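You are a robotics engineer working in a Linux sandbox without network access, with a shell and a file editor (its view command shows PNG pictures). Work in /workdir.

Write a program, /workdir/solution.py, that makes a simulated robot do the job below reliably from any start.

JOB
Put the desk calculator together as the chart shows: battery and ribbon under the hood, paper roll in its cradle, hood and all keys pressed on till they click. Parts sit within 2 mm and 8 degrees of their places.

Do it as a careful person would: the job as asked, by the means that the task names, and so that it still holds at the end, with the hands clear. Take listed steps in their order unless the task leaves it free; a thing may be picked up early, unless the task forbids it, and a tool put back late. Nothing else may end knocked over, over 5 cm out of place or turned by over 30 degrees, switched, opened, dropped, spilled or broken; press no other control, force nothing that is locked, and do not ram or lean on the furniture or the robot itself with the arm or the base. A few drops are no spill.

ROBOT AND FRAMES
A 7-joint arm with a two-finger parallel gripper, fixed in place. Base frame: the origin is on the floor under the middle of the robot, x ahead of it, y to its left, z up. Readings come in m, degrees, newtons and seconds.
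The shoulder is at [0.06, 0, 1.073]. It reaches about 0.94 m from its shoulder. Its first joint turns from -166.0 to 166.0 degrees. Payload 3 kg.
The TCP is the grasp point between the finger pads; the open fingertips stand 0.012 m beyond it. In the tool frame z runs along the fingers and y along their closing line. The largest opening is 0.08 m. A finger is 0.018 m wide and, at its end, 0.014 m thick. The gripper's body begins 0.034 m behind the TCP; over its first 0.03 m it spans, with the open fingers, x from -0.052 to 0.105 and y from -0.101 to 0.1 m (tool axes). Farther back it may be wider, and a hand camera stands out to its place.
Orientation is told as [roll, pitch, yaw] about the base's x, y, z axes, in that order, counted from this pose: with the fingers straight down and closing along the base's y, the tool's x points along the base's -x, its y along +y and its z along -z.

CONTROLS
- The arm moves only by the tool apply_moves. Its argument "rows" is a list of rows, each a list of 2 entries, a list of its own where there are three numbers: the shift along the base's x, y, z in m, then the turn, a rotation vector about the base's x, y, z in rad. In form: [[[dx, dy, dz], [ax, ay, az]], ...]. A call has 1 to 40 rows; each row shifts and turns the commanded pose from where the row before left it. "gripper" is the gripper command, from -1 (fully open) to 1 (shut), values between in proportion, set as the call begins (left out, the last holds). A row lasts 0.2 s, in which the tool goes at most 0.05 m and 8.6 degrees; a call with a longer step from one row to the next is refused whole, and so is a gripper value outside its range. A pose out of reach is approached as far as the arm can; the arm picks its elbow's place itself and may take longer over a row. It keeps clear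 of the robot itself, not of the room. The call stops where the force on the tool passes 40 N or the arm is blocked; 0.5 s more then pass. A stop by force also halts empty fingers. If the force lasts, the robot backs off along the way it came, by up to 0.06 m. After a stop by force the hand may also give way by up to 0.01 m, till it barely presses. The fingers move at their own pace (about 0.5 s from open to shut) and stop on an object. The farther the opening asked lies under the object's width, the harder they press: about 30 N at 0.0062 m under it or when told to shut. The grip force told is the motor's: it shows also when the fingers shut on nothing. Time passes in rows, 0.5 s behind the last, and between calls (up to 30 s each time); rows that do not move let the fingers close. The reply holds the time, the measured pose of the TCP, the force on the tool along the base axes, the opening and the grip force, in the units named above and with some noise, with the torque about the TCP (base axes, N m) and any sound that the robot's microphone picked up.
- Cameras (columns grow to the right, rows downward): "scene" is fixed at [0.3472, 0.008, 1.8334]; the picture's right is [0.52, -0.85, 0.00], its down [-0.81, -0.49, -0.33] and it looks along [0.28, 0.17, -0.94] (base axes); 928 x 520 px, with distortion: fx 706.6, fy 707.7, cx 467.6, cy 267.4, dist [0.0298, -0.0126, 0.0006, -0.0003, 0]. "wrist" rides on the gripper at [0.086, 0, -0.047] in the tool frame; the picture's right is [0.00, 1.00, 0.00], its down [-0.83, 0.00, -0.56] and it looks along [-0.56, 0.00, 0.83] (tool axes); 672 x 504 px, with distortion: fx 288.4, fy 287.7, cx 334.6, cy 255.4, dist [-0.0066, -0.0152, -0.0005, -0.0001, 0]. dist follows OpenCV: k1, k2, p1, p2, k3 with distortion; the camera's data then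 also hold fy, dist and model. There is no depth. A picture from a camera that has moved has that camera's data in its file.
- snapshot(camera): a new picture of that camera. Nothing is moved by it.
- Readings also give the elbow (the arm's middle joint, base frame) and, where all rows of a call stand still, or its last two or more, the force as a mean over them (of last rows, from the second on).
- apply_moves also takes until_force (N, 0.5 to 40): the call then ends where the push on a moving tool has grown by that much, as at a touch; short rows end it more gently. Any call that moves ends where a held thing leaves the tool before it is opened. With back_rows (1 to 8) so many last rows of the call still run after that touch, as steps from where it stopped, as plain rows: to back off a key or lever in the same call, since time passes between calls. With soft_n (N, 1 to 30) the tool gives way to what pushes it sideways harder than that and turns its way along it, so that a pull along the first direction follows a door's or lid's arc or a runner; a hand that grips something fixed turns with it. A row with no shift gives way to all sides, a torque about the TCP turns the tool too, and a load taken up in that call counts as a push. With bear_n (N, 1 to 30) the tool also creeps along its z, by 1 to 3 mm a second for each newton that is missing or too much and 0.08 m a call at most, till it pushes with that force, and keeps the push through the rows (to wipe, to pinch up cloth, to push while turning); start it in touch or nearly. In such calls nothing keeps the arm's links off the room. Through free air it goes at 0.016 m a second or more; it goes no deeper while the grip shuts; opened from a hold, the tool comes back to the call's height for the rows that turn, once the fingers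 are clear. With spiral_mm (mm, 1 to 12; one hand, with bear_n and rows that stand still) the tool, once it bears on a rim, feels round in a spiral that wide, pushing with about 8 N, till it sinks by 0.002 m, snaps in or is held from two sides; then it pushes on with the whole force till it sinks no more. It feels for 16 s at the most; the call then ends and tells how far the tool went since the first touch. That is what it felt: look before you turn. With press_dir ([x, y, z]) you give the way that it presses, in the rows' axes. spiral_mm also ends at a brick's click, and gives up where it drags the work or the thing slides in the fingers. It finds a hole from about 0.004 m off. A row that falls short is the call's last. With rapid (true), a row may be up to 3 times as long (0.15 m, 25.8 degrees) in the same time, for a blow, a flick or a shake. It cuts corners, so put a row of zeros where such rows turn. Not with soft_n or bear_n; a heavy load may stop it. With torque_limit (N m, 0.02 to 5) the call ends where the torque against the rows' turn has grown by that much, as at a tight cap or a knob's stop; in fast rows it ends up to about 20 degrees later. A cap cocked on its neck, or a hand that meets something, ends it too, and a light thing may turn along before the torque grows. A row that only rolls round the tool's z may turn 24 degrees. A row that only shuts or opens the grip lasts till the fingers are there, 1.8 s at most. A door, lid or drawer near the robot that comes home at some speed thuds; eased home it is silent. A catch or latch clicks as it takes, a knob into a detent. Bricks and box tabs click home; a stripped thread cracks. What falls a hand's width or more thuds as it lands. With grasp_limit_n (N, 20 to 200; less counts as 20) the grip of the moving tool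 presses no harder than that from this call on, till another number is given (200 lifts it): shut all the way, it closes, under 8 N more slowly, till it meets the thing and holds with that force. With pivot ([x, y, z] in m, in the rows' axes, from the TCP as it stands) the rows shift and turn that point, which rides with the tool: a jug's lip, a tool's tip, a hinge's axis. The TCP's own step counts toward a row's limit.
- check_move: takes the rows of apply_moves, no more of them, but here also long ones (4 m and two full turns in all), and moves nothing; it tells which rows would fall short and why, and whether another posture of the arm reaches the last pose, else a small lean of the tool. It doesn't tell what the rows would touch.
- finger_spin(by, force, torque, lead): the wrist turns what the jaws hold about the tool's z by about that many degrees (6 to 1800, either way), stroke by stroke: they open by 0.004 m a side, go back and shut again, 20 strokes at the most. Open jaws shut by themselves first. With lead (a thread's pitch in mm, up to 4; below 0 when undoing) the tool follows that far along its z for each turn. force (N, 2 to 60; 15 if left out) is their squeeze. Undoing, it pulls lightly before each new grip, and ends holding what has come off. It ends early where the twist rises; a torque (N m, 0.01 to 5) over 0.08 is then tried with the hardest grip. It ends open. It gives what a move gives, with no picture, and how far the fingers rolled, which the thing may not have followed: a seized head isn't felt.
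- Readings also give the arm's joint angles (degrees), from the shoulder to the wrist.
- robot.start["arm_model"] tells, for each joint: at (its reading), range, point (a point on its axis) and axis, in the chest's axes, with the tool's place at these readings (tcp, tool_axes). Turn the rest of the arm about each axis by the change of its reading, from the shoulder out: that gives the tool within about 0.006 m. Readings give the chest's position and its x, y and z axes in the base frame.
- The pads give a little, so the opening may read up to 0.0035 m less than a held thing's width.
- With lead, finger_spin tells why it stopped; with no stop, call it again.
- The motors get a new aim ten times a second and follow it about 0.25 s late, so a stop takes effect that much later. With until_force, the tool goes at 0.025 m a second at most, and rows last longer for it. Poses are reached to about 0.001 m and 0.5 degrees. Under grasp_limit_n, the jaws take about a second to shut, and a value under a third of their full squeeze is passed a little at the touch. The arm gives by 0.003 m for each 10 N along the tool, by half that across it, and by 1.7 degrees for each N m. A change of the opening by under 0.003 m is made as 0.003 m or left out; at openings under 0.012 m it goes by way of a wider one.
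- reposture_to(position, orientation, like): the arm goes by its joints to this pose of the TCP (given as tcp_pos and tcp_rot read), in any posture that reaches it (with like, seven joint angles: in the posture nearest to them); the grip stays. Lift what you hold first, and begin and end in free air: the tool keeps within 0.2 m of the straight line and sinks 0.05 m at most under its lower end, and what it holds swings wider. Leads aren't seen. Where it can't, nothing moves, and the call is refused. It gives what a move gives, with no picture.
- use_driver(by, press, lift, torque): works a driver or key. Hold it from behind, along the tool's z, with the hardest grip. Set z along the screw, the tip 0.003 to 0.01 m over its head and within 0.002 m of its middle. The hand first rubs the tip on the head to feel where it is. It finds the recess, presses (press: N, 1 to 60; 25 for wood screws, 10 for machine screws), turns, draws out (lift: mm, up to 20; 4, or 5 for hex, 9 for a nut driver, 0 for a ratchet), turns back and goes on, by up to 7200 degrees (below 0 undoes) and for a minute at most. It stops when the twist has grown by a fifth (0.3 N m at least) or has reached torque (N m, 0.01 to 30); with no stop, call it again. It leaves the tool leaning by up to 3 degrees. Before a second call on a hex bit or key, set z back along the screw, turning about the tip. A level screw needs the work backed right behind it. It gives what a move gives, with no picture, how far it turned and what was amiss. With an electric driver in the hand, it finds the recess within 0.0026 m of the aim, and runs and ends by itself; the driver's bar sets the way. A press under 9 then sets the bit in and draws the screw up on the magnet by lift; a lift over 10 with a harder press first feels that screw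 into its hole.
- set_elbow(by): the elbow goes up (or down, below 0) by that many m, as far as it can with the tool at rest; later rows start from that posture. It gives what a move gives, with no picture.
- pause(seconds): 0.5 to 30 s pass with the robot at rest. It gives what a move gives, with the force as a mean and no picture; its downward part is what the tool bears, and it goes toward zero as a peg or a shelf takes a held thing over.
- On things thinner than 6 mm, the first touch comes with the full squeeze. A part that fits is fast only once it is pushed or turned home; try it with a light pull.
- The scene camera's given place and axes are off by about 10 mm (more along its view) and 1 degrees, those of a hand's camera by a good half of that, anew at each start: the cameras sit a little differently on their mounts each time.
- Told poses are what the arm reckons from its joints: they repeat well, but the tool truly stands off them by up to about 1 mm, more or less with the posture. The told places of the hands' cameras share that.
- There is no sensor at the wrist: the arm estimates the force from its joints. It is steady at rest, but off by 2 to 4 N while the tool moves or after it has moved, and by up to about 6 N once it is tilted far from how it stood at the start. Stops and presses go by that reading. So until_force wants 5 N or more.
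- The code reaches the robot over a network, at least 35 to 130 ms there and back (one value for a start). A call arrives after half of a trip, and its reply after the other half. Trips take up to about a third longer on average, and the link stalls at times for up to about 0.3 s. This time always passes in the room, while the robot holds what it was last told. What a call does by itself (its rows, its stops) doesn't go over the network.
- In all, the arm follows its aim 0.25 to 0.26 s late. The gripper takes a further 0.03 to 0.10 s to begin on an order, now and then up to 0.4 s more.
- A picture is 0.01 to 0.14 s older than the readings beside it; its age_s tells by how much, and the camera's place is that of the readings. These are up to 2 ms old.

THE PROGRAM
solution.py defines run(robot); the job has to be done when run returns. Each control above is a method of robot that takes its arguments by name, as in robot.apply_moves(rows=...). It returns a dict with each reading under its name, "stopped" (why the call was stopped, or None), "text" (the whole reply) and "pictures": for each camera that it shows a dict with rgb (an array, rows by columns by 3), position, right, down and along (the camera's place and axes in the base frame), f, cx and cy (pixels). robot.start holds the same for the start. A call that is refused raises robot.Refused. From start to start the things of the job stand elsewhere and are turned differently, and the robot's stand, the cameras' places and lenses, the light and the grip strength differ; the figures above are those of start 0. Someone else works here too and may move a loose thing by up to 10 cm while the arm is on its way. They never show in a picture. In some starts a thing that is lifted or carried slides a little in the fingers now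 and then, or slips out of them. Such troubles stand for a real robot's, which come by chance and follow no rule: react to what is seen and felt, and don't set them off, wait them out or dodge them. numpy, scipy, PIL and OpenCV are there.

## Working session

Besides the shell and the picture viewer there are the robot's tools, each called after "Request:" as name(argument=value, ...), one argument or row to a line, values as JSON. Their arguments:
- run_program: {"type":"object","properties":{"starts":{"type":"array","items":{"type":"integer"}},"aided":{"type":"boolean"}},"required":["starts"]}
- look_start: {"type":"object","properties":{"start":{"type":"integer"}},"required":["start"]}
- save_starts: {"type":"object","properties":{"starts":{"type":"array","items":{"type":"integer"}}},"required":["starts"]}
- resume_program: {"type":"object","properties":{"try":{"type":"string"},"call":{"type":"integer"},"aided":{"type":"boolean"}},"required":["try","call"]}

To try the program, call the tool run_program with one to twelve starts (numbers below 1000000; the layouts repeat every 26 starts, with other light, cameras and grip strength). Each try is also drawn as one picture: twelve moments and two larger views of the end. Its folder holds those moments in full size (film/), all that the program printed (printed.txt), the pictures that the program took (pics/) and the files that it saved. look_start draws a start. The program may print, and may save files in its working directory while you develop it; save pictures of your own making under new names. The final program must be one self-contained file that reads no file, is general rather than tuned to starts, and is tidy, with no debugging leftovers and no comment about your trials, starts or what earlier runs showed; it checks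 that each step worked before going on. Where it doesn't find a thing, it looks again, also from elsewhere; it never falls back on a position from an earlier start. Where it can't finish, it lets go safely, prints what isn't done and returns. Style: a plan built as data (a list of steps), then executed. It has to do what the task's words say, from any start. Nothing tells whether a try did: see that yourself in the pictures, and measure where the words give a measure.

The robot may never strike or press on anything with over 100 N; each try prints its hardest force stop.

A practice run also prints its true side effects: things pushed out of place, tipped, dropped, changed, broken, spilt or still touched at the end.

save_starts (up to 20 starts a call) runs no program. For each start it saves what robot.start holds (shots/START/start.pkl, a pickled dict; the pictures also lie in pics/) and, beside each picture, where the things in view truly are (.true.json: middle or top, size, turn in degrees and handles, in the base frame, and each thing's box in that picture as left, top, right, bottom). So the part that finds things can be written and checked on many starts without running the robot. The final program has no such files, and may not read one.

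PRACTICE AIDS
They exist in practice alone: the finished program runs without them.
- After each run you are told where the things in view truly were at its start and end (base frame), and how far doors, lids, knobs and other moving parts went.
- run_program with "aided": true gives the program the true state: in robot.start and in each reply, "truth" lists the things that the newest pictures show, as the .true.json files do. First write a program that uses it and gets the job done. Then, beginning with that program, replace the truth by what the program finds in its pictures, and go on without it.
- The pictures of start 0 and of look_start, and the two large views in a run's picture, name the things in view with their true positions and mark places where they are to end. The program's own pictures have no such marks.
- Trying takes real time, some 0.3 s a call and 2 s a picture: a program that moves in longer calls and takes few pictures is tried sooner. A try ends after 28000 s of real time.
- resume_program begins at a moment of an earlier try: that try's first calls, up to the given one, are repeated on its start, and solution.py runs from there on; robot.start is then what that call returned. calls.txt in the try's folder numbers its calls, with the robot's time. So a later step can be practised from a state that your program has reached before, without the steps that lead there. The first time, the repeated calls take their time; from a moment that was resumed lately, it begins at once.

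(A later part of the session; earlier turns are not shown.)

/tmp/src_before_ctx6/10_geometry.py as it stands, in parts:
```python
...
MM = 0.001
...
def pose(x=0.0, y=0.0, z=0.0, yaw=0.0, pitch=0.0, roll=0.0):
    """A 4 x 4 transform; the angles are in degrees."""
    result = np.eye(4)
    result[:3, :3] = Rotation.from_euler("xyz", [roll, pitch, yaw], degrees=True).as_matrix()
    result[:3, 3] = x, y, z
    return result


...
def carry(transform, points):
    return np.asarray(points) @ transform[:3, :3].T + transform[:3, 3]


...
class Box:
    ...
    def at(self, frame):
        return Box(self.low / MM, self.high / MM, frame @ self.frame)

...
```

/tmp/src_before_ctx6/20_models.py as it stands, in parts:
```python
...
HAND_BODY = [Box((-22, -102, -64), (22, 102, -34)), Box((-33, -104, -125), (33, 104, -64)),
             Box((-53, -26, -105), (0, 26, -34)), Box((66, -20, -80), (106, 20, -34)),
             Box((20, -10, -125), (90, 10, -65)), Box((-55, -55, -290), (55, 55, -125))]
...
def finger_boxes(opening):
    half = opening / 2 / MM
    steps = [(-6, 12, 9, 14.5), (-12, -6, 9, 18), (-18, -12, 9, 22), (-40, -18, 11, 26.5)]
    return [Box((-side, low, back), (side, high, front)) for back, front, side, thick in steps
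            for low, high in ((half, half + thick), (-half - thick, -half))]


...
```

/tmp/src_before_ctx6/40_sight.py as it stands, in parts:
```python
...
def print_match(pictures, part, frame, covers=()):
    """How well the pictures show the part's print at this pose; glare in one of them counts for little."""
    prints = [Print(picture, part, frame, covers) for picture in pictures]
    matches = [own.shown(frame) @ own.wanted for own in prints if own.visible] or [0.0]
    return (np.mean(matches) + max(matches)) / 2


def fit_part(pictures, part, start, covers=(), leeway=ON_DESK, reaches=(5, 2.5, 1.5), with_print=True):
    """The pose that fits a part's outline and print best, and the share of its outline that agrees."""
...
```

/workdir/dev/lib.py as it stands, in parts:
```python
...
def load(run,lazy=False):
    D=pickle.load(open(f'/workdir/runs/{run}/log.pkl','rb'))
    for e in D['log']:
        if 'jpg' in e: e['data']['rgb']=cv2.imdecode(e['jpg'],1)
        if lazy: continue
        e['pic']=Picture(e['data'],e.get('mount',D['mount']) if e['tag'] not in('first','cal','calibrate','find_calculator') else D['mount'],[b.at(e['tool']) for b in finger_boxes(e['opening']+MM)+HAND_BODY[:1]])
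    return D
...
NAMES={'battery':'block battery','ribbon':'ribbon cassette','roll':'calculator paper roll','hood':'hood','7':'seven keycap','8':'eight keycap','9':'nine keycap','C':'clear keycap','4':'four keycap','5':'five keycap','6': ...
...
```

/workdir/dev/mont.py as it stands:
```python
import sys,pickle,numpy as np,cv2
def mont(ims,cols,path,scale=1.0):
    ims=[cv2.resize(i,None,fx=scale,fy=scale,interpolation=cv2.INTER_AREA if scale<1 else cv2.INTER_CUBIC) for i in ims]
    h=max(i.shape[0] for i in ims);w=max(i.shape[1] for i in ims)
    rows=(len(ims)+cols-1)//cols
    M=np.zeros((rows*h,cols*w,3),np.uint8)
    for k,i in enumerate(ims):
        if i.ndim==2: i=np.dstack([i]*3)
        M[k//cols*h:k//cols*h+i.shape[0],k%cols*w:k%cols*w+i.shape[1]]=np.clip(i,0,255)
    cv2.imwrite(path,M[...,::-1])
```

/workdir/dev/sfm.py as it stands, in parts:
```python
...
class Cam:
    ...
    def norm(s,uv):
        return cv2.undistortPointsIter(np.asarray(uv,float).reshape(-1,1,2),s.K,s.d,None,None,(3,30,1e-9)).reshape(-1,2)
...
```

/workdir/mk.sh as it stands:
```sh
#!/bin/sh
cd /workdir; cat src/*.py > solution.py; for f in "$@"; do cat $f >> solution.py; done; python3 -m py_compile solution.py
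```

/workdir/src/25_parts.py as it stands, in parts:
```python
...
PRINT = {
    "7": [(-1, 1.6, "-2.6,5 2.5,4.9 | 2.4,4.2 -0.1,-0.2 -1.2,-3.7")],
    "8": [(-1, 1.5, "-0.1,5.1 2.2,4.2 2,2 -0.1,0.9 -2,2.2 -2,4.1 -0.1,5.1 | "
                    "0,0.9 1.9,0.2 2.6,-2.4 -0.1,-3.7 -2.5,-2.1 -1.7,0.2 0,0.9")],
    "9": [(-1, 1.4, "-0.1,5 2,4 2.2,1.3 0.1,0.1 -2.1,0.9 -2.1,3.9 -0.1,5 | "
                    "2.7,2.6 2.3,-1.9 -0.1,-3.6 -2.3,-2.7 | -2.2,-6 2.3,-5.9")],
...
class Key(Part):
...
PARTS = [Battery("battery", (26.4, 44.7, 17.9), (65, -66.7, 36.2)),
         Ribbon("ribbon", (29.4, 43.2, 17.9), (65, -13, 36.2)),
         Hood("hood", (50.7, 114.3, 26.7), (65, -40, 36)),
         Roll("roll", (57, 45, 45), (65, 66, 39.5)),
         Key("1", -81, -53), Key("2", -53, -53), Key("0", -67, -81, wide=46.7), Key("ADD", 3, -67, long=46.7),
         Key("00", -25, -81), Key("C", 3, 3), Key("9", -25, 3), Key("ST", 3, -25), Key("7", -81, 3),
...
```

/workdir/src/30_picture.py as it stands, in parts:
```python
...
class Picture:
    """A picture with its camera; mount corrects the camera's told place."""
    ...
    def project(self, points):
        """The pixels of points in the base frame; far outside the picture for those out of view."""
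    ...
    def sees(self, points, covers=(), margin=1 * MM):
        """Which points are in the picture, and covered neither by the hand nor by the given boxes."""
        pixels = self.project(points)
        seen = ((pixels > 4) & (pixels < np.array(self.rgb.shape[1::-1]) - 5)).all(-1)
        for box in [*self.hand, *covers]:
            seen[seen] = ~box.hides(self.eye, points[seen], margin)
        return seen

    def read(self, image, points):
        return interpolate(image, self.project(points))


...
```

Request:
run_program(
  starts=[69,70,71,72,73,74],
  aided=true,
)

```text
start 69: the program ran to its end; ended at 2513 s after 1095 calls; force stops 0; side effects: none; picture: runs/032_start69/film.png
truly, at the start (base frame, m): desk calculator middle [0.544, 0.389, 0.813], turned -45.0 degrees; block battery middle [0.642, 0.221, 0.789], turned -11.0 degrees; ribbon cassette middle [0.744, 0.183, 0.789], turned 59.0 degrees; calculator paper roll middle [0.282, 0.647, 0.802], turned -78.0 degrees; seven keycap middle [0.396, 0.576, 0.787], turned 74.0 degrees; eight keycap middle [0.866, 0.194, 0.787], turned 34.0 degrees; nine keycap middle [0.51, 0.545, 0.787], turned 129.0 degrees; clear keycap middle [0.371, 0.629, 0.787], turned -75.0 degrees; four keycap middle [0.448, 0.304, 0.787], turned 155.0 degrees; five keycap middle [0.462, 0.601, 0.787], turned 84.0 degrees; six keycap middle [0.825, 0.236, 0.787], turned 152.0 degrees; subtotal keycap middle [0.621, 0.152, 0.787], turned -95.0 degrees; one keycap middle [0.31, 0.566, 0.787], turned 21.0 degrees; two keycap middle [0.729, 0.122, 0.787], turned -42.0 degrees; three keycap middle [0.224, 0.575, 0.787], turned -37.0 degrees; add keycap middle [0.34, 0.52, 0.787], turned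 17.0 degrees
truly, at the end (base frame, m): desk calculator middle [0.544, 0.389, 0.813], turned -45.0 degrees; block battery middle [0.545, 0.296, 0.825], turned -44.0 degrees; ribbon cassette middle [0.581, 0.333, 0.825], turned -45.0 degrees; calculator paper roll middle [0.638, 0.388, 0.842], turned 135.0 degrees; seven keycap middle [0.49, 0.448, 0.828], turned -45.0 degrees; eight keycap middle [0.51, 0.428, 0.828], turned -45.0 degrees; nine keycap middle [0.529, 0.408, 0.828], turned -45.0 degrees; clear keycap middle [0.659, 0.277, 0.787], turned -134.0 degrees; four keycap middle [0.47, 0.428, 0.828], turned -45.0 degrees; five keycap middle [0.49, 0.408, 0.828], turned -46.0 degrees; six keycap middle [0.51, 0.388, 0.828], turned -45.0 degrees; subtotal keycap middle [0.529, 0.368, 0.828], turned -44.0 degrees; one keycap middle [0.45, 0.408, 0.828], turned -45.0 degrees; two keycap middle [0.47, 0.388, 0.828], turned -45.0 degrees; three keycap middle [0.49, 0.368, 0.828], turned -45.0 degrees; add keycap middle [0.5, 0.339, 0.828], turned -45.0 degrees
fit the hood: a move was stopped: stopped in row 7: the held thing left the tool; the commanded pose is now the measured one
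fit the C: test drop
fit the C: the C could not be made out
fit the C: the C does not go in
fit the C: the C could not be made out
fit the C: the C could not be made out
fit the ST: test drop
fit the 7: test drop
fit the 8: test drop
fit the 4: test drop
fit the 6: test drop
fit the 5: test drop
fit the C: the C does not go in
fit the C: the C could not be made out
fit the C: the C could not be made out
fit the C: the C could not be made out
fit the C: the C could not be made out
Not done: fit the C
seated 17 real 3154

start 70: the program ran to its end; ended at 1178 s after 603 calls; force stops 0; side effects: none; picture: runs/032_start70/film.png
truly, at the start (base frame, m): desk calculator middle [0.403, 0.53, 0.813], turned -45.0 degrees; block battery middle [0.593, 0.44, 0.789], turned -31.0 degrees; ribbon cassette middle [0.647, 0.372, 0.789], turned -10.0 degrees; calculator paper roll middle [0.203, 0.808, 0.802], turned 60.0 degrees; seven keycap middle [0.138, 0.65, 0.787], turned 32.0 degrees; eight keycap middle [0.505, 0.407, 0.787], turned 1.0 degrees; nine keycap middle [0.374, 0.688, 0.787], turned -138.0 degrees; clear keycap middle [0.34, 0.744, 0.787], turned 95.0 degrees; four keycap middle [0.725, 0.297, 0.787], turned -85.0 degrees; five keycap middle [0.253, 0.718, 0.787], turned 103.0 degrees; six keycap middle [0.541, 0.302, 0.787], turned 105.0 degrees; subtotal keycap middle [0.527, 0.442, 0.787], turned 64.0 degrees; one keycap middle [0.169, 0.691, 0.787], turned -173.0 degrees; two keycap middle [0.46, 0.315, 0.787], turned 164.0 degrees; three keycap middle [0.293, 0.778, 0.787], turned 166.0 degrees; add keycap middle [0.211, 0.646, 0.787], turned 55.0 degrees
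truly, at the end (base frame, m): desk calculator middle [0.403, 0.53, 0.813], turned -45.0 degrees; block battery middle [0.405, 0.437, 0.825], turned -44.0 degrees; ribbon cassette middle [0.442, 0.474, 0.825], turned -45.0 degrees; calculator paper roll middle [0.497, 0.53, 0.842], turned -45.0 degrees; seven keycap middle [0.349, 0.588, 0.828], turned -45.0 degrees; eight keycap middle [0.368, 0.568, 0.828], turned -44.0 degrees; nine keycap middle [0.388, 0.549, 0.828], turned -44.0 degrees; clear keycap middle [0.408, 0.529, 0.828], turned -45.0 degrees; four keycap middle [0.329, 0.568, 0.828], turned -44.0 degrees; five keycap middle [0.349, 0.548, 0.828], turned -45.0 degrees; six keycap middle [0.369, 0.529, 0.828], turned -44.0 degrees; subtotal keycap middle [0.389, 0.509, 0.828], turned -45.0 degrees; one keycap middle [0.309, 0.548, 0.828], turned -45.0 degrees; two keycap middle [0.329, 0.528, 0.828], turned -44.0 degrees; three keycap middle [0.349, 0.509, 0.828], turned -44.0 degrees; add keycap middle [0.359, 0.479, 0.828], turned -44.0 degrees
fit the C: test drop
fit the ST: test drop
fit the 6: test drop
fit the 5: test drop
The calculator is put together.
seated 18 real 1528

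start 71: the program ran to its end; ended at 1652 s after 789 calls; force stops 0; side effects: none; picture: runs/032_start71/film.png
truly, at the start (base frame, m): desk calculator middle [0.615, 0.247, 0.813], turned -45.0 degrees; block battery middle [0.837, 0.062, 0.789], turned 20.0 degrees; ribbon cassette middle [0.73, 0.024, 0.789], turned 138.0 degrees; calculator paper roll middle [0.331, 0.459, 0.802], turned -178.0 degrees; seven keycap middle [0.56, 0.419, 0.787], turned -86.0 degrees; eight keycap middle [0.718, 0.078, 0.787], turned -49.0 degrees; nine keycap middle [0.4, 0.427, 0.787], turned -49.0 degrees; clear keycap middle [0.371, 0.36, 0.787], turned 139.0 degrees; four keycap middle [0.699, 0.123, 0.787], turned -43.0 degrees; five keycap middle [0.422, 0.35, 0.787], turned 79.0 degrees; six keycap middle [0.483, 0.367, 0.787], turned 16.0 degrees; subtotal keycap middle [0.741, 0.17, 0.787], turned -31.0 degrees; one keycap middle [0.415, 0.469, 0.787], turned 164.0 degrees; two keycap middle [0.667, 0.076, 0.787], turned 55.0 degrees; three keycap middle [0.49, 0.468, 0.787], turned 29.0 degrees; add keycap middle [0.457, 0.414, 0.787], turned -55.0 degrees
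truly, at the end (base frame, m): desk calculator middle [0.615, 0.248, 0.813], turned -45.0 degrees; block battery middle [0.616, 0.155, 0.825], turned -44.0 degrees; ribbon cassette middle [0.653, 0.192, 0.825], turned -45.0 degrees; calculator paper roll middle [0.709, 0.247, 0.842], turned 135.0 degrees; seven keycap middle [0.561, 0.306, 0.828], turned -45.0 degrees; eight keycap middle [0.581, 0.286, 0.828], turned -45.0 degrees; nine keycap middle [0.6, 0.267, 0.828], turned -45.0 degrees; clear keycap middle [0.62, 0.247, 0.828], turned -45.0 degrees; four keycap middle [0.541, 0.286, 0.828], turned -45.0 degrees; five keycap middle [0.561, 0.267, 0.828], turned -45.0 degrees; six keycap middle [0.581, 0.247, 0.828], turned -44.0 degrees; subtotal keycap middle [0.6, 0.227, 0.828], turned -45.0 degrees; one keycap middle [0.521, 0.267, 0.828], turned -45.0 degrees; two keycap middle [0.541, 0.247, 0.828], turned -45.0 degrees; three keycap middle [0.561, 0.227, 0.828], turned -45.0 degrees; add keycap middle [0.571, 0.197, 0.828], turned -45.0 degrees
fit the 1: test drop
fit the 2: test drop
fit the 00: test drop
fit the ST: test drop
fit the 7: test drop
fit the 8: test drop
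fit the 4: test drop
fit the 6: test drop
fit the 5: test drop
The calculator is put together.
seated 18 real 2115

start 72: the program ran to its end; ended at 1628 s after 699 calls; force stops 0; side effects: none; picture: runs/032_start72/film.png
truly, at the start (base frame, m): desk calculator middle [0.58, 0.283, 0.813], turned -45.0 degrees; block battery middle [0.643, 0.142, 0.789], turned -48.0 degrees; ribbon cassette middle [0.679, 0.09, 0.789], turned -136.0 degrees; calculator paper roll middle [0.376, 0.569, 0.802], turned 151.0 degrees; seven keycap middle [0.313, 0.44, 0.787], turned -156.0 degrees; eight keycap middle [0.772, 0.228, 0.787], turned 99.0 degrees; nine keycap middle [0.509, 0.418, 0.787], turned -4.0 degrees; clear keycap middle [0.302, 0.496, 0.787], turned 39.0 degrees; four keycap middle [0.631, 0.059, 0.787], turned 137.0 degrees; five keycap middle [0.463, 0.388, 0.787], turned -147.0 degrees; six keycap middle [0.779, -0.045, 0.787], turned -104.0 degrees; subtotal keycap middle [0.734, 0.152, 0.787], turned 151.0 degrees; one keycap middle [0.537, 0.481, 0.787], turned -14.0 degrees; two keycap middle [0.84, -0.074, 0.787], turned 53.0 degrees; three keycap middle [0.393, 0.322, 0.787], turned -41.0 degrees; add keycap middle [0.406, 0.422, 0.787], turned -138.0 degrees
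truly, at the end (base frame, m): desk calculator middle [0.58, 0.282, 0.813], turned -45.0 degrees; block battery middle [0.581, 0.19, 0.825], turned -44.0 degrees; ribbon cassette middle [0.617, 0.227, 0.825], turned -45.0 degrees; calculator paper roll middle [0.673, 0.283, 0.842], turned -45.0 degrees; seven keycap middle [0.525, 0.341, 0.828], turned -45.0 degrees; eight keycap middle [0.545, 0.321, 0.828], turned -44.0 degrees; nine keycap middle [0.565, 0.301, 0.828], turned -44.0 degrees; clear keycap middle [0.585, 0.282, 0.828], turned -45.0 degrees; four keycap middle [0.505, 0.321, 0.828], turned -44.0 degrees; five keycap middle [0.525, 0.301, 0.828], turned -46.0 degrees; six keycap middle [0.545, 0.281, 0.828], turned -44.0 degrees; subtotal keycap middle [0.565, 0.262, 0.828], turned -45.0 degrees; one keycap middle [0.486, 0.301, 0.828], turned -44.0 degrees; two keycap middle [0.506, 0.281, 0.828], turned -45.0 degrees; three keycap middle [0.526, 0.262, 0.828], turned -45.0 degrees; add keycap middle [0.536, 0.232, 0.828], turned -43.0 degrees
fit the 0: test drop
fit the ADD: test drop
fit the 8: test drop
fit the 5: test drop
The calculator is put together.
seated 18 real 2312

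start 73: the program ran to its end; ended at 2920 s after 1217 calls; force stops 0; side effects: none; picture: runs/032_start73/film.png
truly, at the start (base frame, m): desk calculator middle [0.403, 0.389, 0.813], turned -45.0 degrees; block battery middle [0.501, 0.171, 0.789], turned -146.0 degrees; ribbon cassette middle [0.646, 0.26, 0.789], turned -179.0 degrees; calculator paper roll middle [0.144, 0.58, 0.802], turned 48.0 degrees; seven keycap middle [0.245, 0.571, 0.787], turned 44.0 degrees; eight keycap middle [0.509, 0.281, 0.787], turned -102.0 degrees; nine keycap middle [0.215, 0.593, 0.787], turned -119.0 degrees; clear keycap middle [0.24, 0.448, 0.787], turned 132.0 degrees; four keycap middle [0.581, 0.294, 0.787], turned 5.0 degrees; five keycap middle [0.206, 0.414, 0.787], turned 3.0 degrees; six keycap middle [0.268, 0.344, 0.787], turned -137.0 degrees; subtotal keycap middle [0.543, 0.229, 0.787], turned -174.0 degrees; one keycap middle [0.203, 0.687, 0.787], turned 47.0 degrees; two keycap middle [0.579, 0.058, 0.787], turned -122.0 degrees; three keycap middle [0.146, 0.512, 0.787], turned -52.0 degrees; add keycap middle [0.325, 0.533, 0.787], turned -74.0 degrees
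truly, at the end (base frame, m): desk calculator middle [0.403, 0.389, 0.813], turned -45.0 degrees; block battery middle [0.404, 0.296, 0.825], turned -45.0 degrees; ribbon cassette middle [0.441, 0.333, 0.825], turned -45.0 degrees; calculator paper roll middle [0.497, 0.389, 0.842], turned -45.0 degrees; seven keycap middle [0.349, 0.447, 0.828], turned -45.0 degrees; eight keycap middle [0.369, 0.427, 0.828], turned -44.0 degrees; nine keycap middle [0.389, 0.408, 0.828], turned -45.0 degrees; clear keycap middle [0.474, 0.238, 0.787], turned 134.0 degrees; four keycap middle [0.329, 0.427, 0.828], turned -45.0 degrees; five keycap middle [0.206, 0.414, 0.787], turned 3.0 degrees; six keycap middle [0.341, 0.443, 0.842], turned -45.0 degrees; subtotal keycap middle [0.389, 0.368, 0.828], turned -45.0 degrees; one keycap middle [0.309, 0.407, 0.828], turned -45.0 degrees; two keycap middle [0.329, 0.388, 0.828], turned -44.0 degrees; three keycap middle [0.146, 0.512, 0.787], turned -52.0 degrees; add keycap middle [0.359, 0.338, 0.828], turned -44.0 degrees
fit the roll: a move was stopped: stopped in row 9: the held thing left the tool; the commanded pose is now the measured one
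get clear: the hand met something
fit the roll: the hand met something
fit the roll: a move was stopped: stopped in row 11: the held thing left the tool; the commanded pose is now the measured one
get clear: the hand met something
fit the roll: the hand met something
fit the 1: a move was stopped: stopped in row 5: the held thing left the tool; the commanded pose is now the measured one
fit the ADD: test drop
fit the C: test drop
fit the C: the C does not go in
fit the C: the C could not be made out
fit the C: the C does not go in
fit the C: the C could not be made out
fit the ST: test drop
fit the 7: test drop
fit the 7: a move was stopped: stopped in row 16: the held thing left the tool; the commanded pose is now the measured one
fit the 8: test drop
fit the 4: test drop
fit the 6: test drop
ighting.frame) for sighting in sightings if sighting.score > 0.85 * part.plainness)
               ~~~~~~~~~~^^^^^^^^^^^^^^^^^^^^^^
  File "solution.py", line 1888, in g
    r=f(self,*a,**k)
  File "solution.py", line 1495, in study
    if part in desk.notice(pictures, part):
               ~~~~~~~~~~~^^^^^^^^^^^^^^^^
  File "solution.py", line 1913, in notice
    try: return _n(self,p,*a)
                ~~^^^^^^^^^^^
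  File "solution.py", line 1884, in g
    if time.time()-T0>CAP: raise RuntimeError('time cap')
                           ^^^^^^^^^^^^^^^^^^^^^^^^^^^^^^
RuntimeError: time cap

seated 14 real 3616

start 74: the program ran to its end; ended at 984 s after 558 calls; force stops 0; side effects: none; picture: runs/032_start74/film.png
truly, at the start (base frame, m): desk calculator middle [0.615, 0.318, 0.813], turned -45.0 degrees; block battery middle [0.837, 0.195, 0.789], turned -118.0 degrees; ribbon cassette middle [0.78, 0.035, 0.789], turned -113.0 degrees; calculator paper roll middle [0.452, 0.588, 0.802], turned 136.0 degrees; seven keycap middle [0.394, 0.536, 0.787], turned -3.0 degrees; eight keycap middle [0.769, 0.153, 0.787], turned 107.0 degrees; nine keycap middle [0.492, 0.465, 0.787], turned -40.0 degrees; clear keycap middle [0.568, 0.478, 0.787], turned -155.0 degrees; four keycap middle [0.602, 0.149, 0.787], turned 41.0 degrees; five keycap middle [0.482, 0.391, 0.787], turned -86.0 degrees; six keycap middle [0.693, 0.197, 0.787], turned -74.0 degrees; subtotal keycap middle [0.782, 0.267, 0.787], turned 133.0 degrees; one keycap middle [0.36, 0.492, 0.787], turned -16.0 degrees; two keycap middle [0.649, 0.138, 0.787], turned 5.0 degrees; three keycap middle [0.453, 0.487, 0.787], turned -59.0 degrees; add keycap middle [0.44, 0.421, 0.787], turned -15.0 degrees
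truly, at the end (base frame, m): desk calculator middle [0.615, 0.318, 0.813], turned -45.0 degrees; block battery middle [0.616, 0.226, 0.825], turned -45.0 degrees; ribbon cassette middle [0.653, 0.262, 0.825], turned -45.0 degrees; calculator paper roll middle [0.708, 0.318, 0.842], turned -45.0 degrees; seven keycap middle [0.561, 0.377, 0.828], turned -45.0 degrees; eight keycap middle [0.581, 0.357, 0.828], turned -45.0 degrees; nine keycap middle [0.6, 0.337, 0.828], turned -43.0 degrees; clear keycap middle [0.62, 0.318, 0.828], turned -45.0 degrees; four keycap middle [0.541, 0.357, 0.828], turned -44.0 degrees; five keycap middle [0.561, 0.337, 0.828], turned -45.0 degrees; six keycap middle [0.581, 0.318, 0.828], turned -45.0 degrees; subtotal keycap middle [0.6, 0.298, 0.828], turned -45.0 degrees; one keycap middle [0.521, 0.337, 0.828], turned -47.0 degrees; two keycap middle [0.541, 0.318, 0.828], turned -46.0 degrees; three keycap middle [0.561, 0.298, 0.828], turned -45.0 degrees; add keycap middle [0.571, 0.268, 0.828], turned -46.0 degrees
fit the 6: test drop
fit the 3: test drop
The calculator is put together.
seated 18 real 1305
```

```bash
cd /workdir; n=$(grep -n "DROPPED C" runs/032_start69/dev.txt | cut -d: -f1); sed -n "$n,+130p" runs/032_start69/dev.txt | grep -v "^   #.*n[0-9]* .* \[" | cut -c1-170 | sed 's/-> notice .*\(C:[0-9.]*\).*/-> notice \1/' | head -90
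```

```text
   DROPPED C
     TROUBLE install:C test drop
 recover real 564
  find:C real 564
   #270 look 75
     -> notice 9:0.91
   #272 look 76
     -> notice 4:0.96
   #274 look 77
     -> notice 4:0.81
   #276 look 78
     -> notice 
   track_down:C real 580
     -> hunt [('0.81', '[542.58 426.79 815.96 | 1.8 -1.6 130.4]'), ('0.46', '[493.78 333.85 848.19 | 179.4 3.4 45.4]'), ('0.44', '[449.39 311.44 806.65 | 177.9 -12.8 67.5
    study:C real 587
   #278 look 79
   #280 look 80
   #282 look 81
   #284 look 82
     -> notice 7:0.85 5:0.81 9:0.90
     -> hunt [('1.00', '[542.85 426.62 815.80 | 0.9 0.7 39.5]'), ('0.36', '[526.31 417.90 828.01 | -87.2 -4.0 -137.5]')]
     -> study (True, '[542.58 426.79 815.96 | 1.8 -1.6 130.4]', '[542.85 426.62 815.80 | 0.9 0.7 39.5]')
 install:C real 625
  pick:C real 625
   approach:C real 625
   #286 STRAIGHTEN [33.3, -9.5, 5.4, 134.2, 0.7, 55.4, -0.7] None
    study:C real 636
   #288 look 83
   #290 look 84
   #292 look 85
   #294 look 86
     -> notice 9:0.91 7:0.86 5:0.82
     -> hunt [('1.00', '[542.87 426.61 816.03 | 1.6 -0.5 129.4]'), ('0.40', '[525.57 412.93 841.78 | 95.5 -1.0 130.0]'), ('0.24', '[511.71 426.98 843.06 | -125.8 19.6 -11
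     -> study (True, '[542.85 426.62 815.80 | 0.9 0.7 39.5]', '[542.87 426.61 816.03 | 1.6 -0.5 129.4]')
     -> plan_grip ('[0.00 0.00 21.10 | 0.0 0.0 90.0]', 'seat', 31, 2)
   #296 look 87
     -> fit_part ('[-0.11 -0.02 -0.03 | 0.0 0.2 0.4]', 0.94, 0.6)
     -> pick [-0.00 -0.00 21.47 | 0.0 0.0 90.0]False
  set_down real 682
     -> free_place ('[448.42 502.45 779.70 | 0.0 0.0 -140.5]', '[448.42 502.45 779.70 | 0.0 0.0 -140.5]')
  pick:C real 702
   approach:C real 702
     -> plan_grip ('[0.00 0.00 21.10 | 0.0 0.0 90.0]', 'seat', 31, 2)
   #305 look 88
     -> notice 4:0.72 9:0.95
    find:C real 705
     survey:C real 705
   #307 look 89
   #309 look 90
   #311 look 91
   #313 look 92
   #315 look 93
   #317 look 94
   #319 look 95
   #321 look 96
   #323 look 97
   #325 look 98
   #327 look 99
     -> notice 8:0.94 3:0.93 6:0.93 5:0.95 7:0.96 9:0.92 ST:0.86 4:0.93
      track_down:C real 741
     -> hunt [('0.95', '[449.18 503.09 780.21 | -1.7 -2.9 131.4]'), ('0.66', '[430.64 680.36 791.11 | -101.7 0.6 -49.3]'), ('0.64', '[430.53 664.81 787.57 | -77.4 -2.8 -5
       study:C real 764
   #329 look 100
   #331 look 101
   #333 look 102
   #335 look 103
     -> notice 9:0.95 5:0.93 7:0.92
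     -> hunt [('0.99', '[448.92 502.76 780.14 | -0.6 -1.2 130.0]')]
     -> study (True, '[449.18 503.09 780.21 | -1.7 -2.9 131.4]', '[448.92 502.76 780.14 | 0.0 0.0 130.0]')
   #337 STRAIGHTEN [35.0, -9.4, 3.8, 134.3, 0.8, 55.0, -0.4] None
     -> plan_grip ('[0.00 0.00 21.10 | 0.0 0.0 0.0]', 'seat', 31, 2)
   #339 look 104
     -> notice C:0.68
     -> plan_grip ('[0.00 0.00 21.10 | 0.0 0.0 0.0]', 'seat', 31, 2)
   #341 look 105
     -> notice 9:0.95
    find:C real 844
   #343 look 106
     -> notice 9:0.91 7:0.92 5:0.96
   #345 look 107
     -> notice 5:0.99 9:0.94 7:0.94 4:0.87
   #347 look 108
     -> notice 9:0.95 5:0.98 7:0.92
   #349 look 109
     -> notice 9:0.96 5:0.97 7:0.86
     track_down:C real 864
     -> hunt [('1.00', '[449.20 502.63 779.87 | -0.3 0.2 130.6]'), ('0.64', '[491.62 362.72 845.32 | -79.1 3.2 -132.1]'), ('0.60', '[467.87 358.08 848.21 | -179.1 22.0 45
```

```bash
cd /workdir; n=$(grep -n "DROPPED C" runs/032_start73/dev.txt | cut -d: -f1); sed -n "$n,+130p" runs/032_start73/dev.txt | grep "look\|study (" | head -14 | cut -c1-150; python3 - <<'EOF'
exec(open('dev/lib.py').read())
D=load('032_start69',True)
ims=[]
for i in (83,84,85,86,87,100,101,102,103,104):
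    e=D['log'][i]; t=next((t for t in e['truth'] if t['name'].startswith('clear')),None)
    if t is None: print(i,'none'); continue
    print(i,t['centre'],t['yaw'],t.get('tilt'))
    pic=Picture(e['data'],e['mount']); u,v=pic.project(np.array(t['centre'])).astype(int)
    im=np.pad(e['data']['rgb'],((60,60),(60,60),(0,0)))[v:v+120,u:u+120]
    ims.append(cv2.resize(im,None,fx=2,fy=2,interpolation=cv2.INTER_CUBIC))
mont(ims,5,'/tmp/a.png',1)
EOF
```

```text
   #377 look 96
   #379 look 97
   #381 look 98
   #383 look 99
   #385 look 100
   #387 look 101
   #389 look 102
   #391 look 103
     -> study (True, '[381.38 415.64 834.48 | -155.2 -0.5 34.8]', '[382.80 413.82 823.15 | 45.9 -0.7 -146.8]')
   #393 look 104
   #395 look 105
   #397 look 106
   #399 look 107
     -> study (True, '[382.80 413.82 823.15 | 45.9 -0.7 -146.8]', '[382.68 413.87 823.07 | 46.2 -0.7 -147.1]')
83 [0.543, 0.426, 0.823] -141.0 180
84 [0.543, 0.426, 0.823] -141.0 180
85 [0.543, 0.426, 0.823] -141.0 180
86 [0.543, 0.426, 0.823] -141.0 180
87 [0.543, 0.426, 0.823] -141.0 180
100 [0.45, 0.502, 0.787] -51.0 180
101 [0.45, 0.502, 0.787] -51.0 180
102 [0.45, 0.502, 0.787] -51.0 180
103 [0.45, 0.502, 0.787] -51.0 180
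104 [0.45, 0.502, 0.787] -51.0 180
```

View /tmp/a.png

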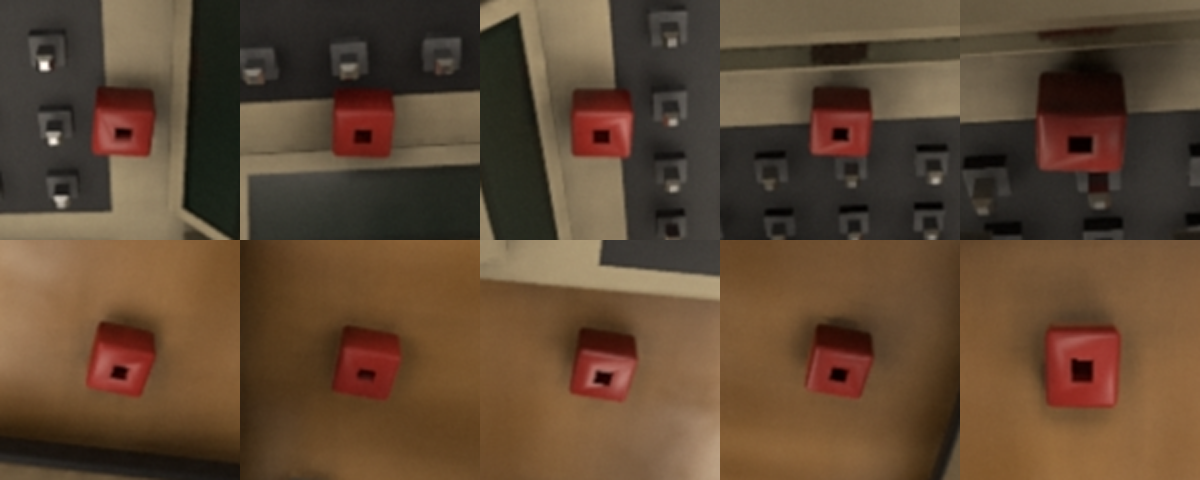

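```bash
cd /workdir; ./mk.sh; cat dev/lib.py | head -30; cat > dev/s1.py <<'EOF'
exec(open('dev/lib.py').read())
import collections
S={}
for w in (4,5,6):
    PRINT['socket']=[(-1,w,"0,0 0.1,0")]; S[w]=Key('socket',0,0)
by={p.name:p for p in PARTS}
res=collections.defaultdict(list)
for run in sys.argv[1:]:
  for d in sorted(glob.glob(f'runs/{run}*')):
    try: L=pickle.load(open(d+'/log.pkl','rb'))['log']
    except Exception: continue
    for i,e in enumerate(L):
        if not e['truth'] or e['held'] or 'appr' not in e['tag'] and 'study' not in e['tag']: continue
        pic=None
        for n,p in by.items():
            if not isinstance(p,Key): continue
            t=next((t for t in e['truth'] if t['name'].startswith(NAMES[n])),None)
            if t is None or 3<t.get('tilt',0)<175 or np.linalg.norm(np.array(t['centre'])-e['tool'][:3,3])>0.13: continue
            up=t.get('tilt',0)<90
            if up and (i%4 or t['centre'][2]>0.79): continue
            if pic is None:
                dd=dict(e['data']); dd['rgb']=cv2.imdecode(e['jpg'],1); pic=Picture(dd,e['mount'],[b.at(e['tool']) for b in finger_boxes(e['opening']+MM)+HAND_BODY[:1]])
            F=pose(*np.array(t['centre'])-[0,0,0.00705],t['yaw'])
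            if not pic.sees(carry(F,p.face)).all(): continue
            F,sh=fit_part([pic],p,F,reaches=(5,2.5),with_print=False)
            if sh<0.6: continue
            m=max(print_match([pic],p,F@pose(yaw=a)) for a in p.turns)
            res[n,up].append([m]+[print_match([pic],S[w],F) for w in S])
for (n,up),v in sorted(res.items(),key=lambda k:k[0][::-1]):
    v=np.array(v); print(n,'up' if up else 'DOWN',len(v),'print %.2f/%.2f'%(np.median(v[:,0]),v[:,0].min() if up else v[:,0].max()),' '.join('s%d %.2f win%d'%(w,np.median(v[:,k+1]),(v[:,k+1]>v[:,0]).sum()) for k,w in enumerate(S)))
EOF
time python3 dev/s1.py 027 028 030 032
```

```text
import glob,sys,pickle,json,time
sys.path.insert(0,'/workdir/dev')
for _f in sorted(glob.glob('/workdir/src/*.py')): exec(compile(open(_f).read(),_f,'exec'))
from mont import mont
def truth(i):
    T={}
    for c in ('scene','wrist'):
        for t in json.load(open(f'/workdir/shots/{i%26}/pics/000_{c}.true.json'))['things']: T[t['name']]=t
    return T
def tpose(t): return pose(*t['centre'][:2],t['foot_top_z'][0],t['yaw'])
def load(run,lazy=False):
    D=pickle.load(open(f'/workdir/runs/{run}/log.pkl','rb'))
    for e in D['log']:
        if 'jpg' in e: e['data']['rgb']=cv2.imdecode(e['jpg'],1)
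        if lazy: continue
        e['pic']=Picture(e['data'],e.get('mount',D['mount']) if e['tag'] not in('first','cal','calibrate','find_calculator') else D['mount'],[b.at(e['tool']) for b in finger_boxes(e['opening']+MM)+HAND_BODY[:1]])
    return D
def rect(P,F,xr,yr,z,res,image=None):
    xs=np.arange(xr[0],xr[1]+1e-9,res); ys=np.arange(yr[1],yr[0]-1e-9,-res)
    X=carry(F,np.stack(np.broadcast_arrays(xs[None,:],ys[:,None],z),-1)*MM)
    uv=P.project(X).astype(np.float32)
    return cv2.remap(P.rgb if image is None else image,uv[...,0],uv[...,1],cv2.INTER_CUBIC)
NAMES={'battery':'block battery','ribbon':'ribbon cassette','roll':'calculator paper roll','hood':'hood','7':'seven keycap','8':'eight keycap','9':'nine keycap','C':'clear keycap','4':'four keycap','5':'five keycap','6':'six keycap','ST':'subtotal keycap','1':'one keycap','2':'two keycap','3':'three keycap','ADD':'add keycap','0':'zero keycap','00':'double'}
def err(F,t,part):
    G=tpose(t)
    if part.name=='battery': G=G@pose(0,-0.00175)
    d=inv(G)@F
    return '(%.1f %.1f %.1f %.0f)'%(*d[:3,3]*1e3,yaw_of(d)) if np.linalg.norm(d[:3,3])<0.01 else 'far'
PART={p.name:p for p in PARTS}

3 DOWN 18 print 0.14/0.24 s4 0.83 win18 s5 0.92 win18 s6 0.93 win18
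6 DOWN 4 print 0.16/0.22 s4 0.85 win4 s5 0.95 win4 s6 0.96 win4
7 DOWN 26 print 0.23/0.33 s4 0.84 win26 s5 0.93 win26 s6 0.93 win26
8 DOWN 13 print 0.28/0.30 s4 0.85 win13 s5 0.92 win13 s6 0.92 win13
C DOWN 151 print 0.53/0.64 s4 0.77 win146 s5 0.85 win146 s6 0.86 win146
0 up 1 print 0.89/0.89 s4 -0.18 win0 s5 -0.08 win0 s6 0.07 win0
1 up 20 print 0.93/0.84 s4 0.26 win0 s5 0.21 win0 s6 0.17 win0
2 up 23 print 0.94/0.85 s4 0.12 win0 s5 0.07 win0 s6 0.04 win0
3 up 50 print 0.94/0.77 s4 0.03 win0 s5 0.02 win0 s6 0.05 win0
4 up 54 print 0.93/0.59 s4 0.18 win0 s5 0.32 win0 s6 0.43 win0
5 up 80 print 0.93/0.66 s4 0.02 win0 s5 0.08 win0 s6 0.16 win0
6 up 63 print 0.89/0.72 s4 0.04 win0 s5 0.11 win0 s6 0.20 win0
7 up 40 print 0.95/0.77 s4 0.26 win0 s5 0.21 win0 s6 0.16 win0
8 up 43 print 0.93/0.78 s4 0.07 win0 s5 0.11 win0 s6 0.17 win0
9 up 32 print 0.89/0.78 s4 0.06 win0 s5 0.10 win0 s6 0.16 win0
ADD up 23 print 0.91/0.76 s4 -0.21 win0 s5 -0.24 win0 s6 -0.25 win0
C up 25 print 0.94/0.70 s4 0.47 win0 s5 0.51 win0 s6 0.49 win0
ST up 37 print 0.91/0.52 s4 0.17 win0 s5 0.20 win0 s6 0.18 win0
real	0m19.715s
user	0m17.559s
sys	0m1.314s
```

```bash
cd /workdir; n=$(grep -n "TROUBLE insert:roll" runs/032_start73/dev.txt | head -1 | cut -d: -f1); sed -n "$((n-2)),+75p" runs/032_start73/dev.txt | grep -v "look [0-9]\|notice" | cut -c1-160 | head -48
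```

```text
  insert:roll real 307
   #131 t238 n34   [-265.24 -36.28 69.66 | 0.0 -0.2 105.9] e(-330.2 -102.5 -43.1) w13.3 F(1 -1 -1) q(52 25 28)  stopped in row 9: the held thing left the tool; 
     TROUBLE insert:roll a move was stopped: stopped in row 9: the held thing left the tool; the commanded pose is now the measured one
     TROUBLE install:roll a move was stopped: stopped in row 9: the held thing left the tool; the commanded pose is now the measured one
 recover real 310
   #132 t239 n2   [-264.91 -36.12 99.36 | 0.0 -0.2 105.8] e(0.4 0.2 -0.3) w0.0 F(2 0 -1) q(50 26 26)  
  set_down real 311
     -> free_place ('[158.76 567.46 780.38 | 0.0 0.0 150.7]', '[158.76 567.46 780.38 | 0.0 0.0 150.7]')
   #133 t241 n5   [-298.87 -46.66 56.02 | -0.1 -0.3 105.8] e(0.5 1.2 3.0) w0.0 F(4 -2 6) q(56 24 33)  
   #134 t242 n2   [-298.87 -46.66 56.02 | -0.1 -0.3 105.8] e(0.5 1.2 3.1) w0.0 F(4 -2 6) q(56 24 33)  
   #135 t243 n3   [-298.87 -46.66 56.02 | -0.1 -0.2 105.7] e(0.5 1.2 3.0) w0.0 F(5 -3 12) q(56 24 33)  
   #136 t244 n2   [-298.87 -46.66 56.02 | -0.1 -0.2 105.7] e(0.5 1.2 3.0) w0.0 F(4 -4 13) q(56 24 33)  
   #137 t245 n3   [-298.94 -46.88 56.02 | -0.1 -0.4 105.7] e(0.4 0.9 3.0) w0.0 F(6 -4 19) q(56 24 33)  
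   #138 t247 n3   [-265.82 -38.58 93.96 | 0.1 0.1 105.8] e(-0.7 -2.4 -5.6) w0.0 F(-0 1 0) q(50 26 27)  
     TROUBLE set_down the hand met something
     TROUBLE recover the hand met something
 install:roll real 319
  set_down real 319
     -> free_place ('[158.76 567.46 780.38 | 0.0 0.0 150.7]', '[158.76 567.46 780.38 | 0.0 0.0 150.7]')
   #139 t248 n5   [-302.19 -47.59 55.92 | 0.0 -0.4 105.8] e(-2.8 0.2 2.9) w0.0 F(0 0 15) q(56 24 33)  
   #140 t250 n3   [-265.89 -38.94 93.36 | 0.1 0.2 105.8] e(-0.8 -2.7 -6.2) w0.0 F(-0 -1 0) q(50 27 27)  
     TROUBLE set_down the hand met something
     TROUBLE install:roll the hand met something
 recover real 322
  find:roll real 322
   #141 t251 n5 op80  [-266.86 -41.24 164.15 | -0.1 0.3 122.0] e(-0.9 -2.2 -5.6) w80.2 F(-1 -0 -0) q(45 33 8)  
   #142 t252 n2   [-266.79 -41.31 164.05 | -0.1 0.3 122.0] e(-0.8 -2.3 -5.7) w80.2 F(-2 -0 -0) q(45 33 8)  
   #143 t254 n3 op80  [-266.09 -39.34 169.76 | 0.0 -0.0 122.0] e(-0.1 -0.3 0.0) w80.2 F(1 1 -2) q(45 33 7)  
 install:roll real 326
  pick:roll real 326
   approach:roll real 326
   #145 t258 n11   [2.61 -38.93 260.36 | -0.2 0.1 93.8] e(0.3 0.3 0.4) w80.2 F(-0 1 -0) q(28 20 -3)  
   #146 STRAIGHTEN [46.8, -9.4, 1.7, 134.0, 0.1, 55.6, -0.3] None
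     -> plan_grip ('[0.00 0.00 41.00 | 0.0 0.0 -90.0]', 'seat', 69, 7)
   #147 t262 n13 op69  [-302.25 12.53 140.81 | -0.0 -0.1 89.1] e(-0.9 -0.5 -0.2) w69.2 F(0 0 -1) q(64 15 38)  
   #149 t266 n5   [-301.71 -46.85 82.02 | -0.0 -0.1 89.1] e(0.5 0.3 0.0) w69.2 F(0 -2 1) q(65 15 43)  
     -> examine ('roll', 0.99, '[-0.01 0.03 -0.25 | 0.1 -0.0 0.0]')
     -> examine ('roll', 0.96, '[-0.01 0.30 0.30 | 0.0 -0.0 -0.1]')
   #151 t268 n1   [-302.55 -46.97 68.82 | -0.0 -0.1 89.1] e(-0.4 0.3 0.1) w69.2 F(-0 0 0) q(68 13 43)  
   #152 t271 n10  uf [-302.18 -47.00 40.82 | -0.0 -0.1 89.1] e(-0.0 0.2 0.1) w69.2 F(0 1 -0) q(68 12 44)  
   #153 t272 n1 op0  [-302.18 -47.00 40.92 | -0.0 -0.1 89.1] e(0.0 0.2 0.2) w56.2 F(0 1 -0) q(68 12 44)  
     -> pick [-0.00 -0.20 41.18 | 0.0 0.0 -90.0]True
  insert:roll real 345
   #154 t275 n29   [-160.95 -4.10 78.19 | -0.2 0.0 158.9] e(-225.9 -69.9 -34.5) w46.4 F(-0 1 -0) q(41 24 -37)  stopped in row 11: the held thing left the tool; 
     TROUBLE insert:roll a move was stopped: stopped in row 11: the held thing left the tool; the commanded pose is now the measured one
     TROUBLE install:roll a move was stopped: stopped in row 11: the held thing left the tool; the commanded pose is now the measured one
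 recover real 350
   #155 t276 n2   [-161.26 -4.14 108.19 | -0.3 0.0 158.8] e(-0.3 -0.0 -0.0) w0.0 F(2 2 -2) q(40 26 -39)  
```

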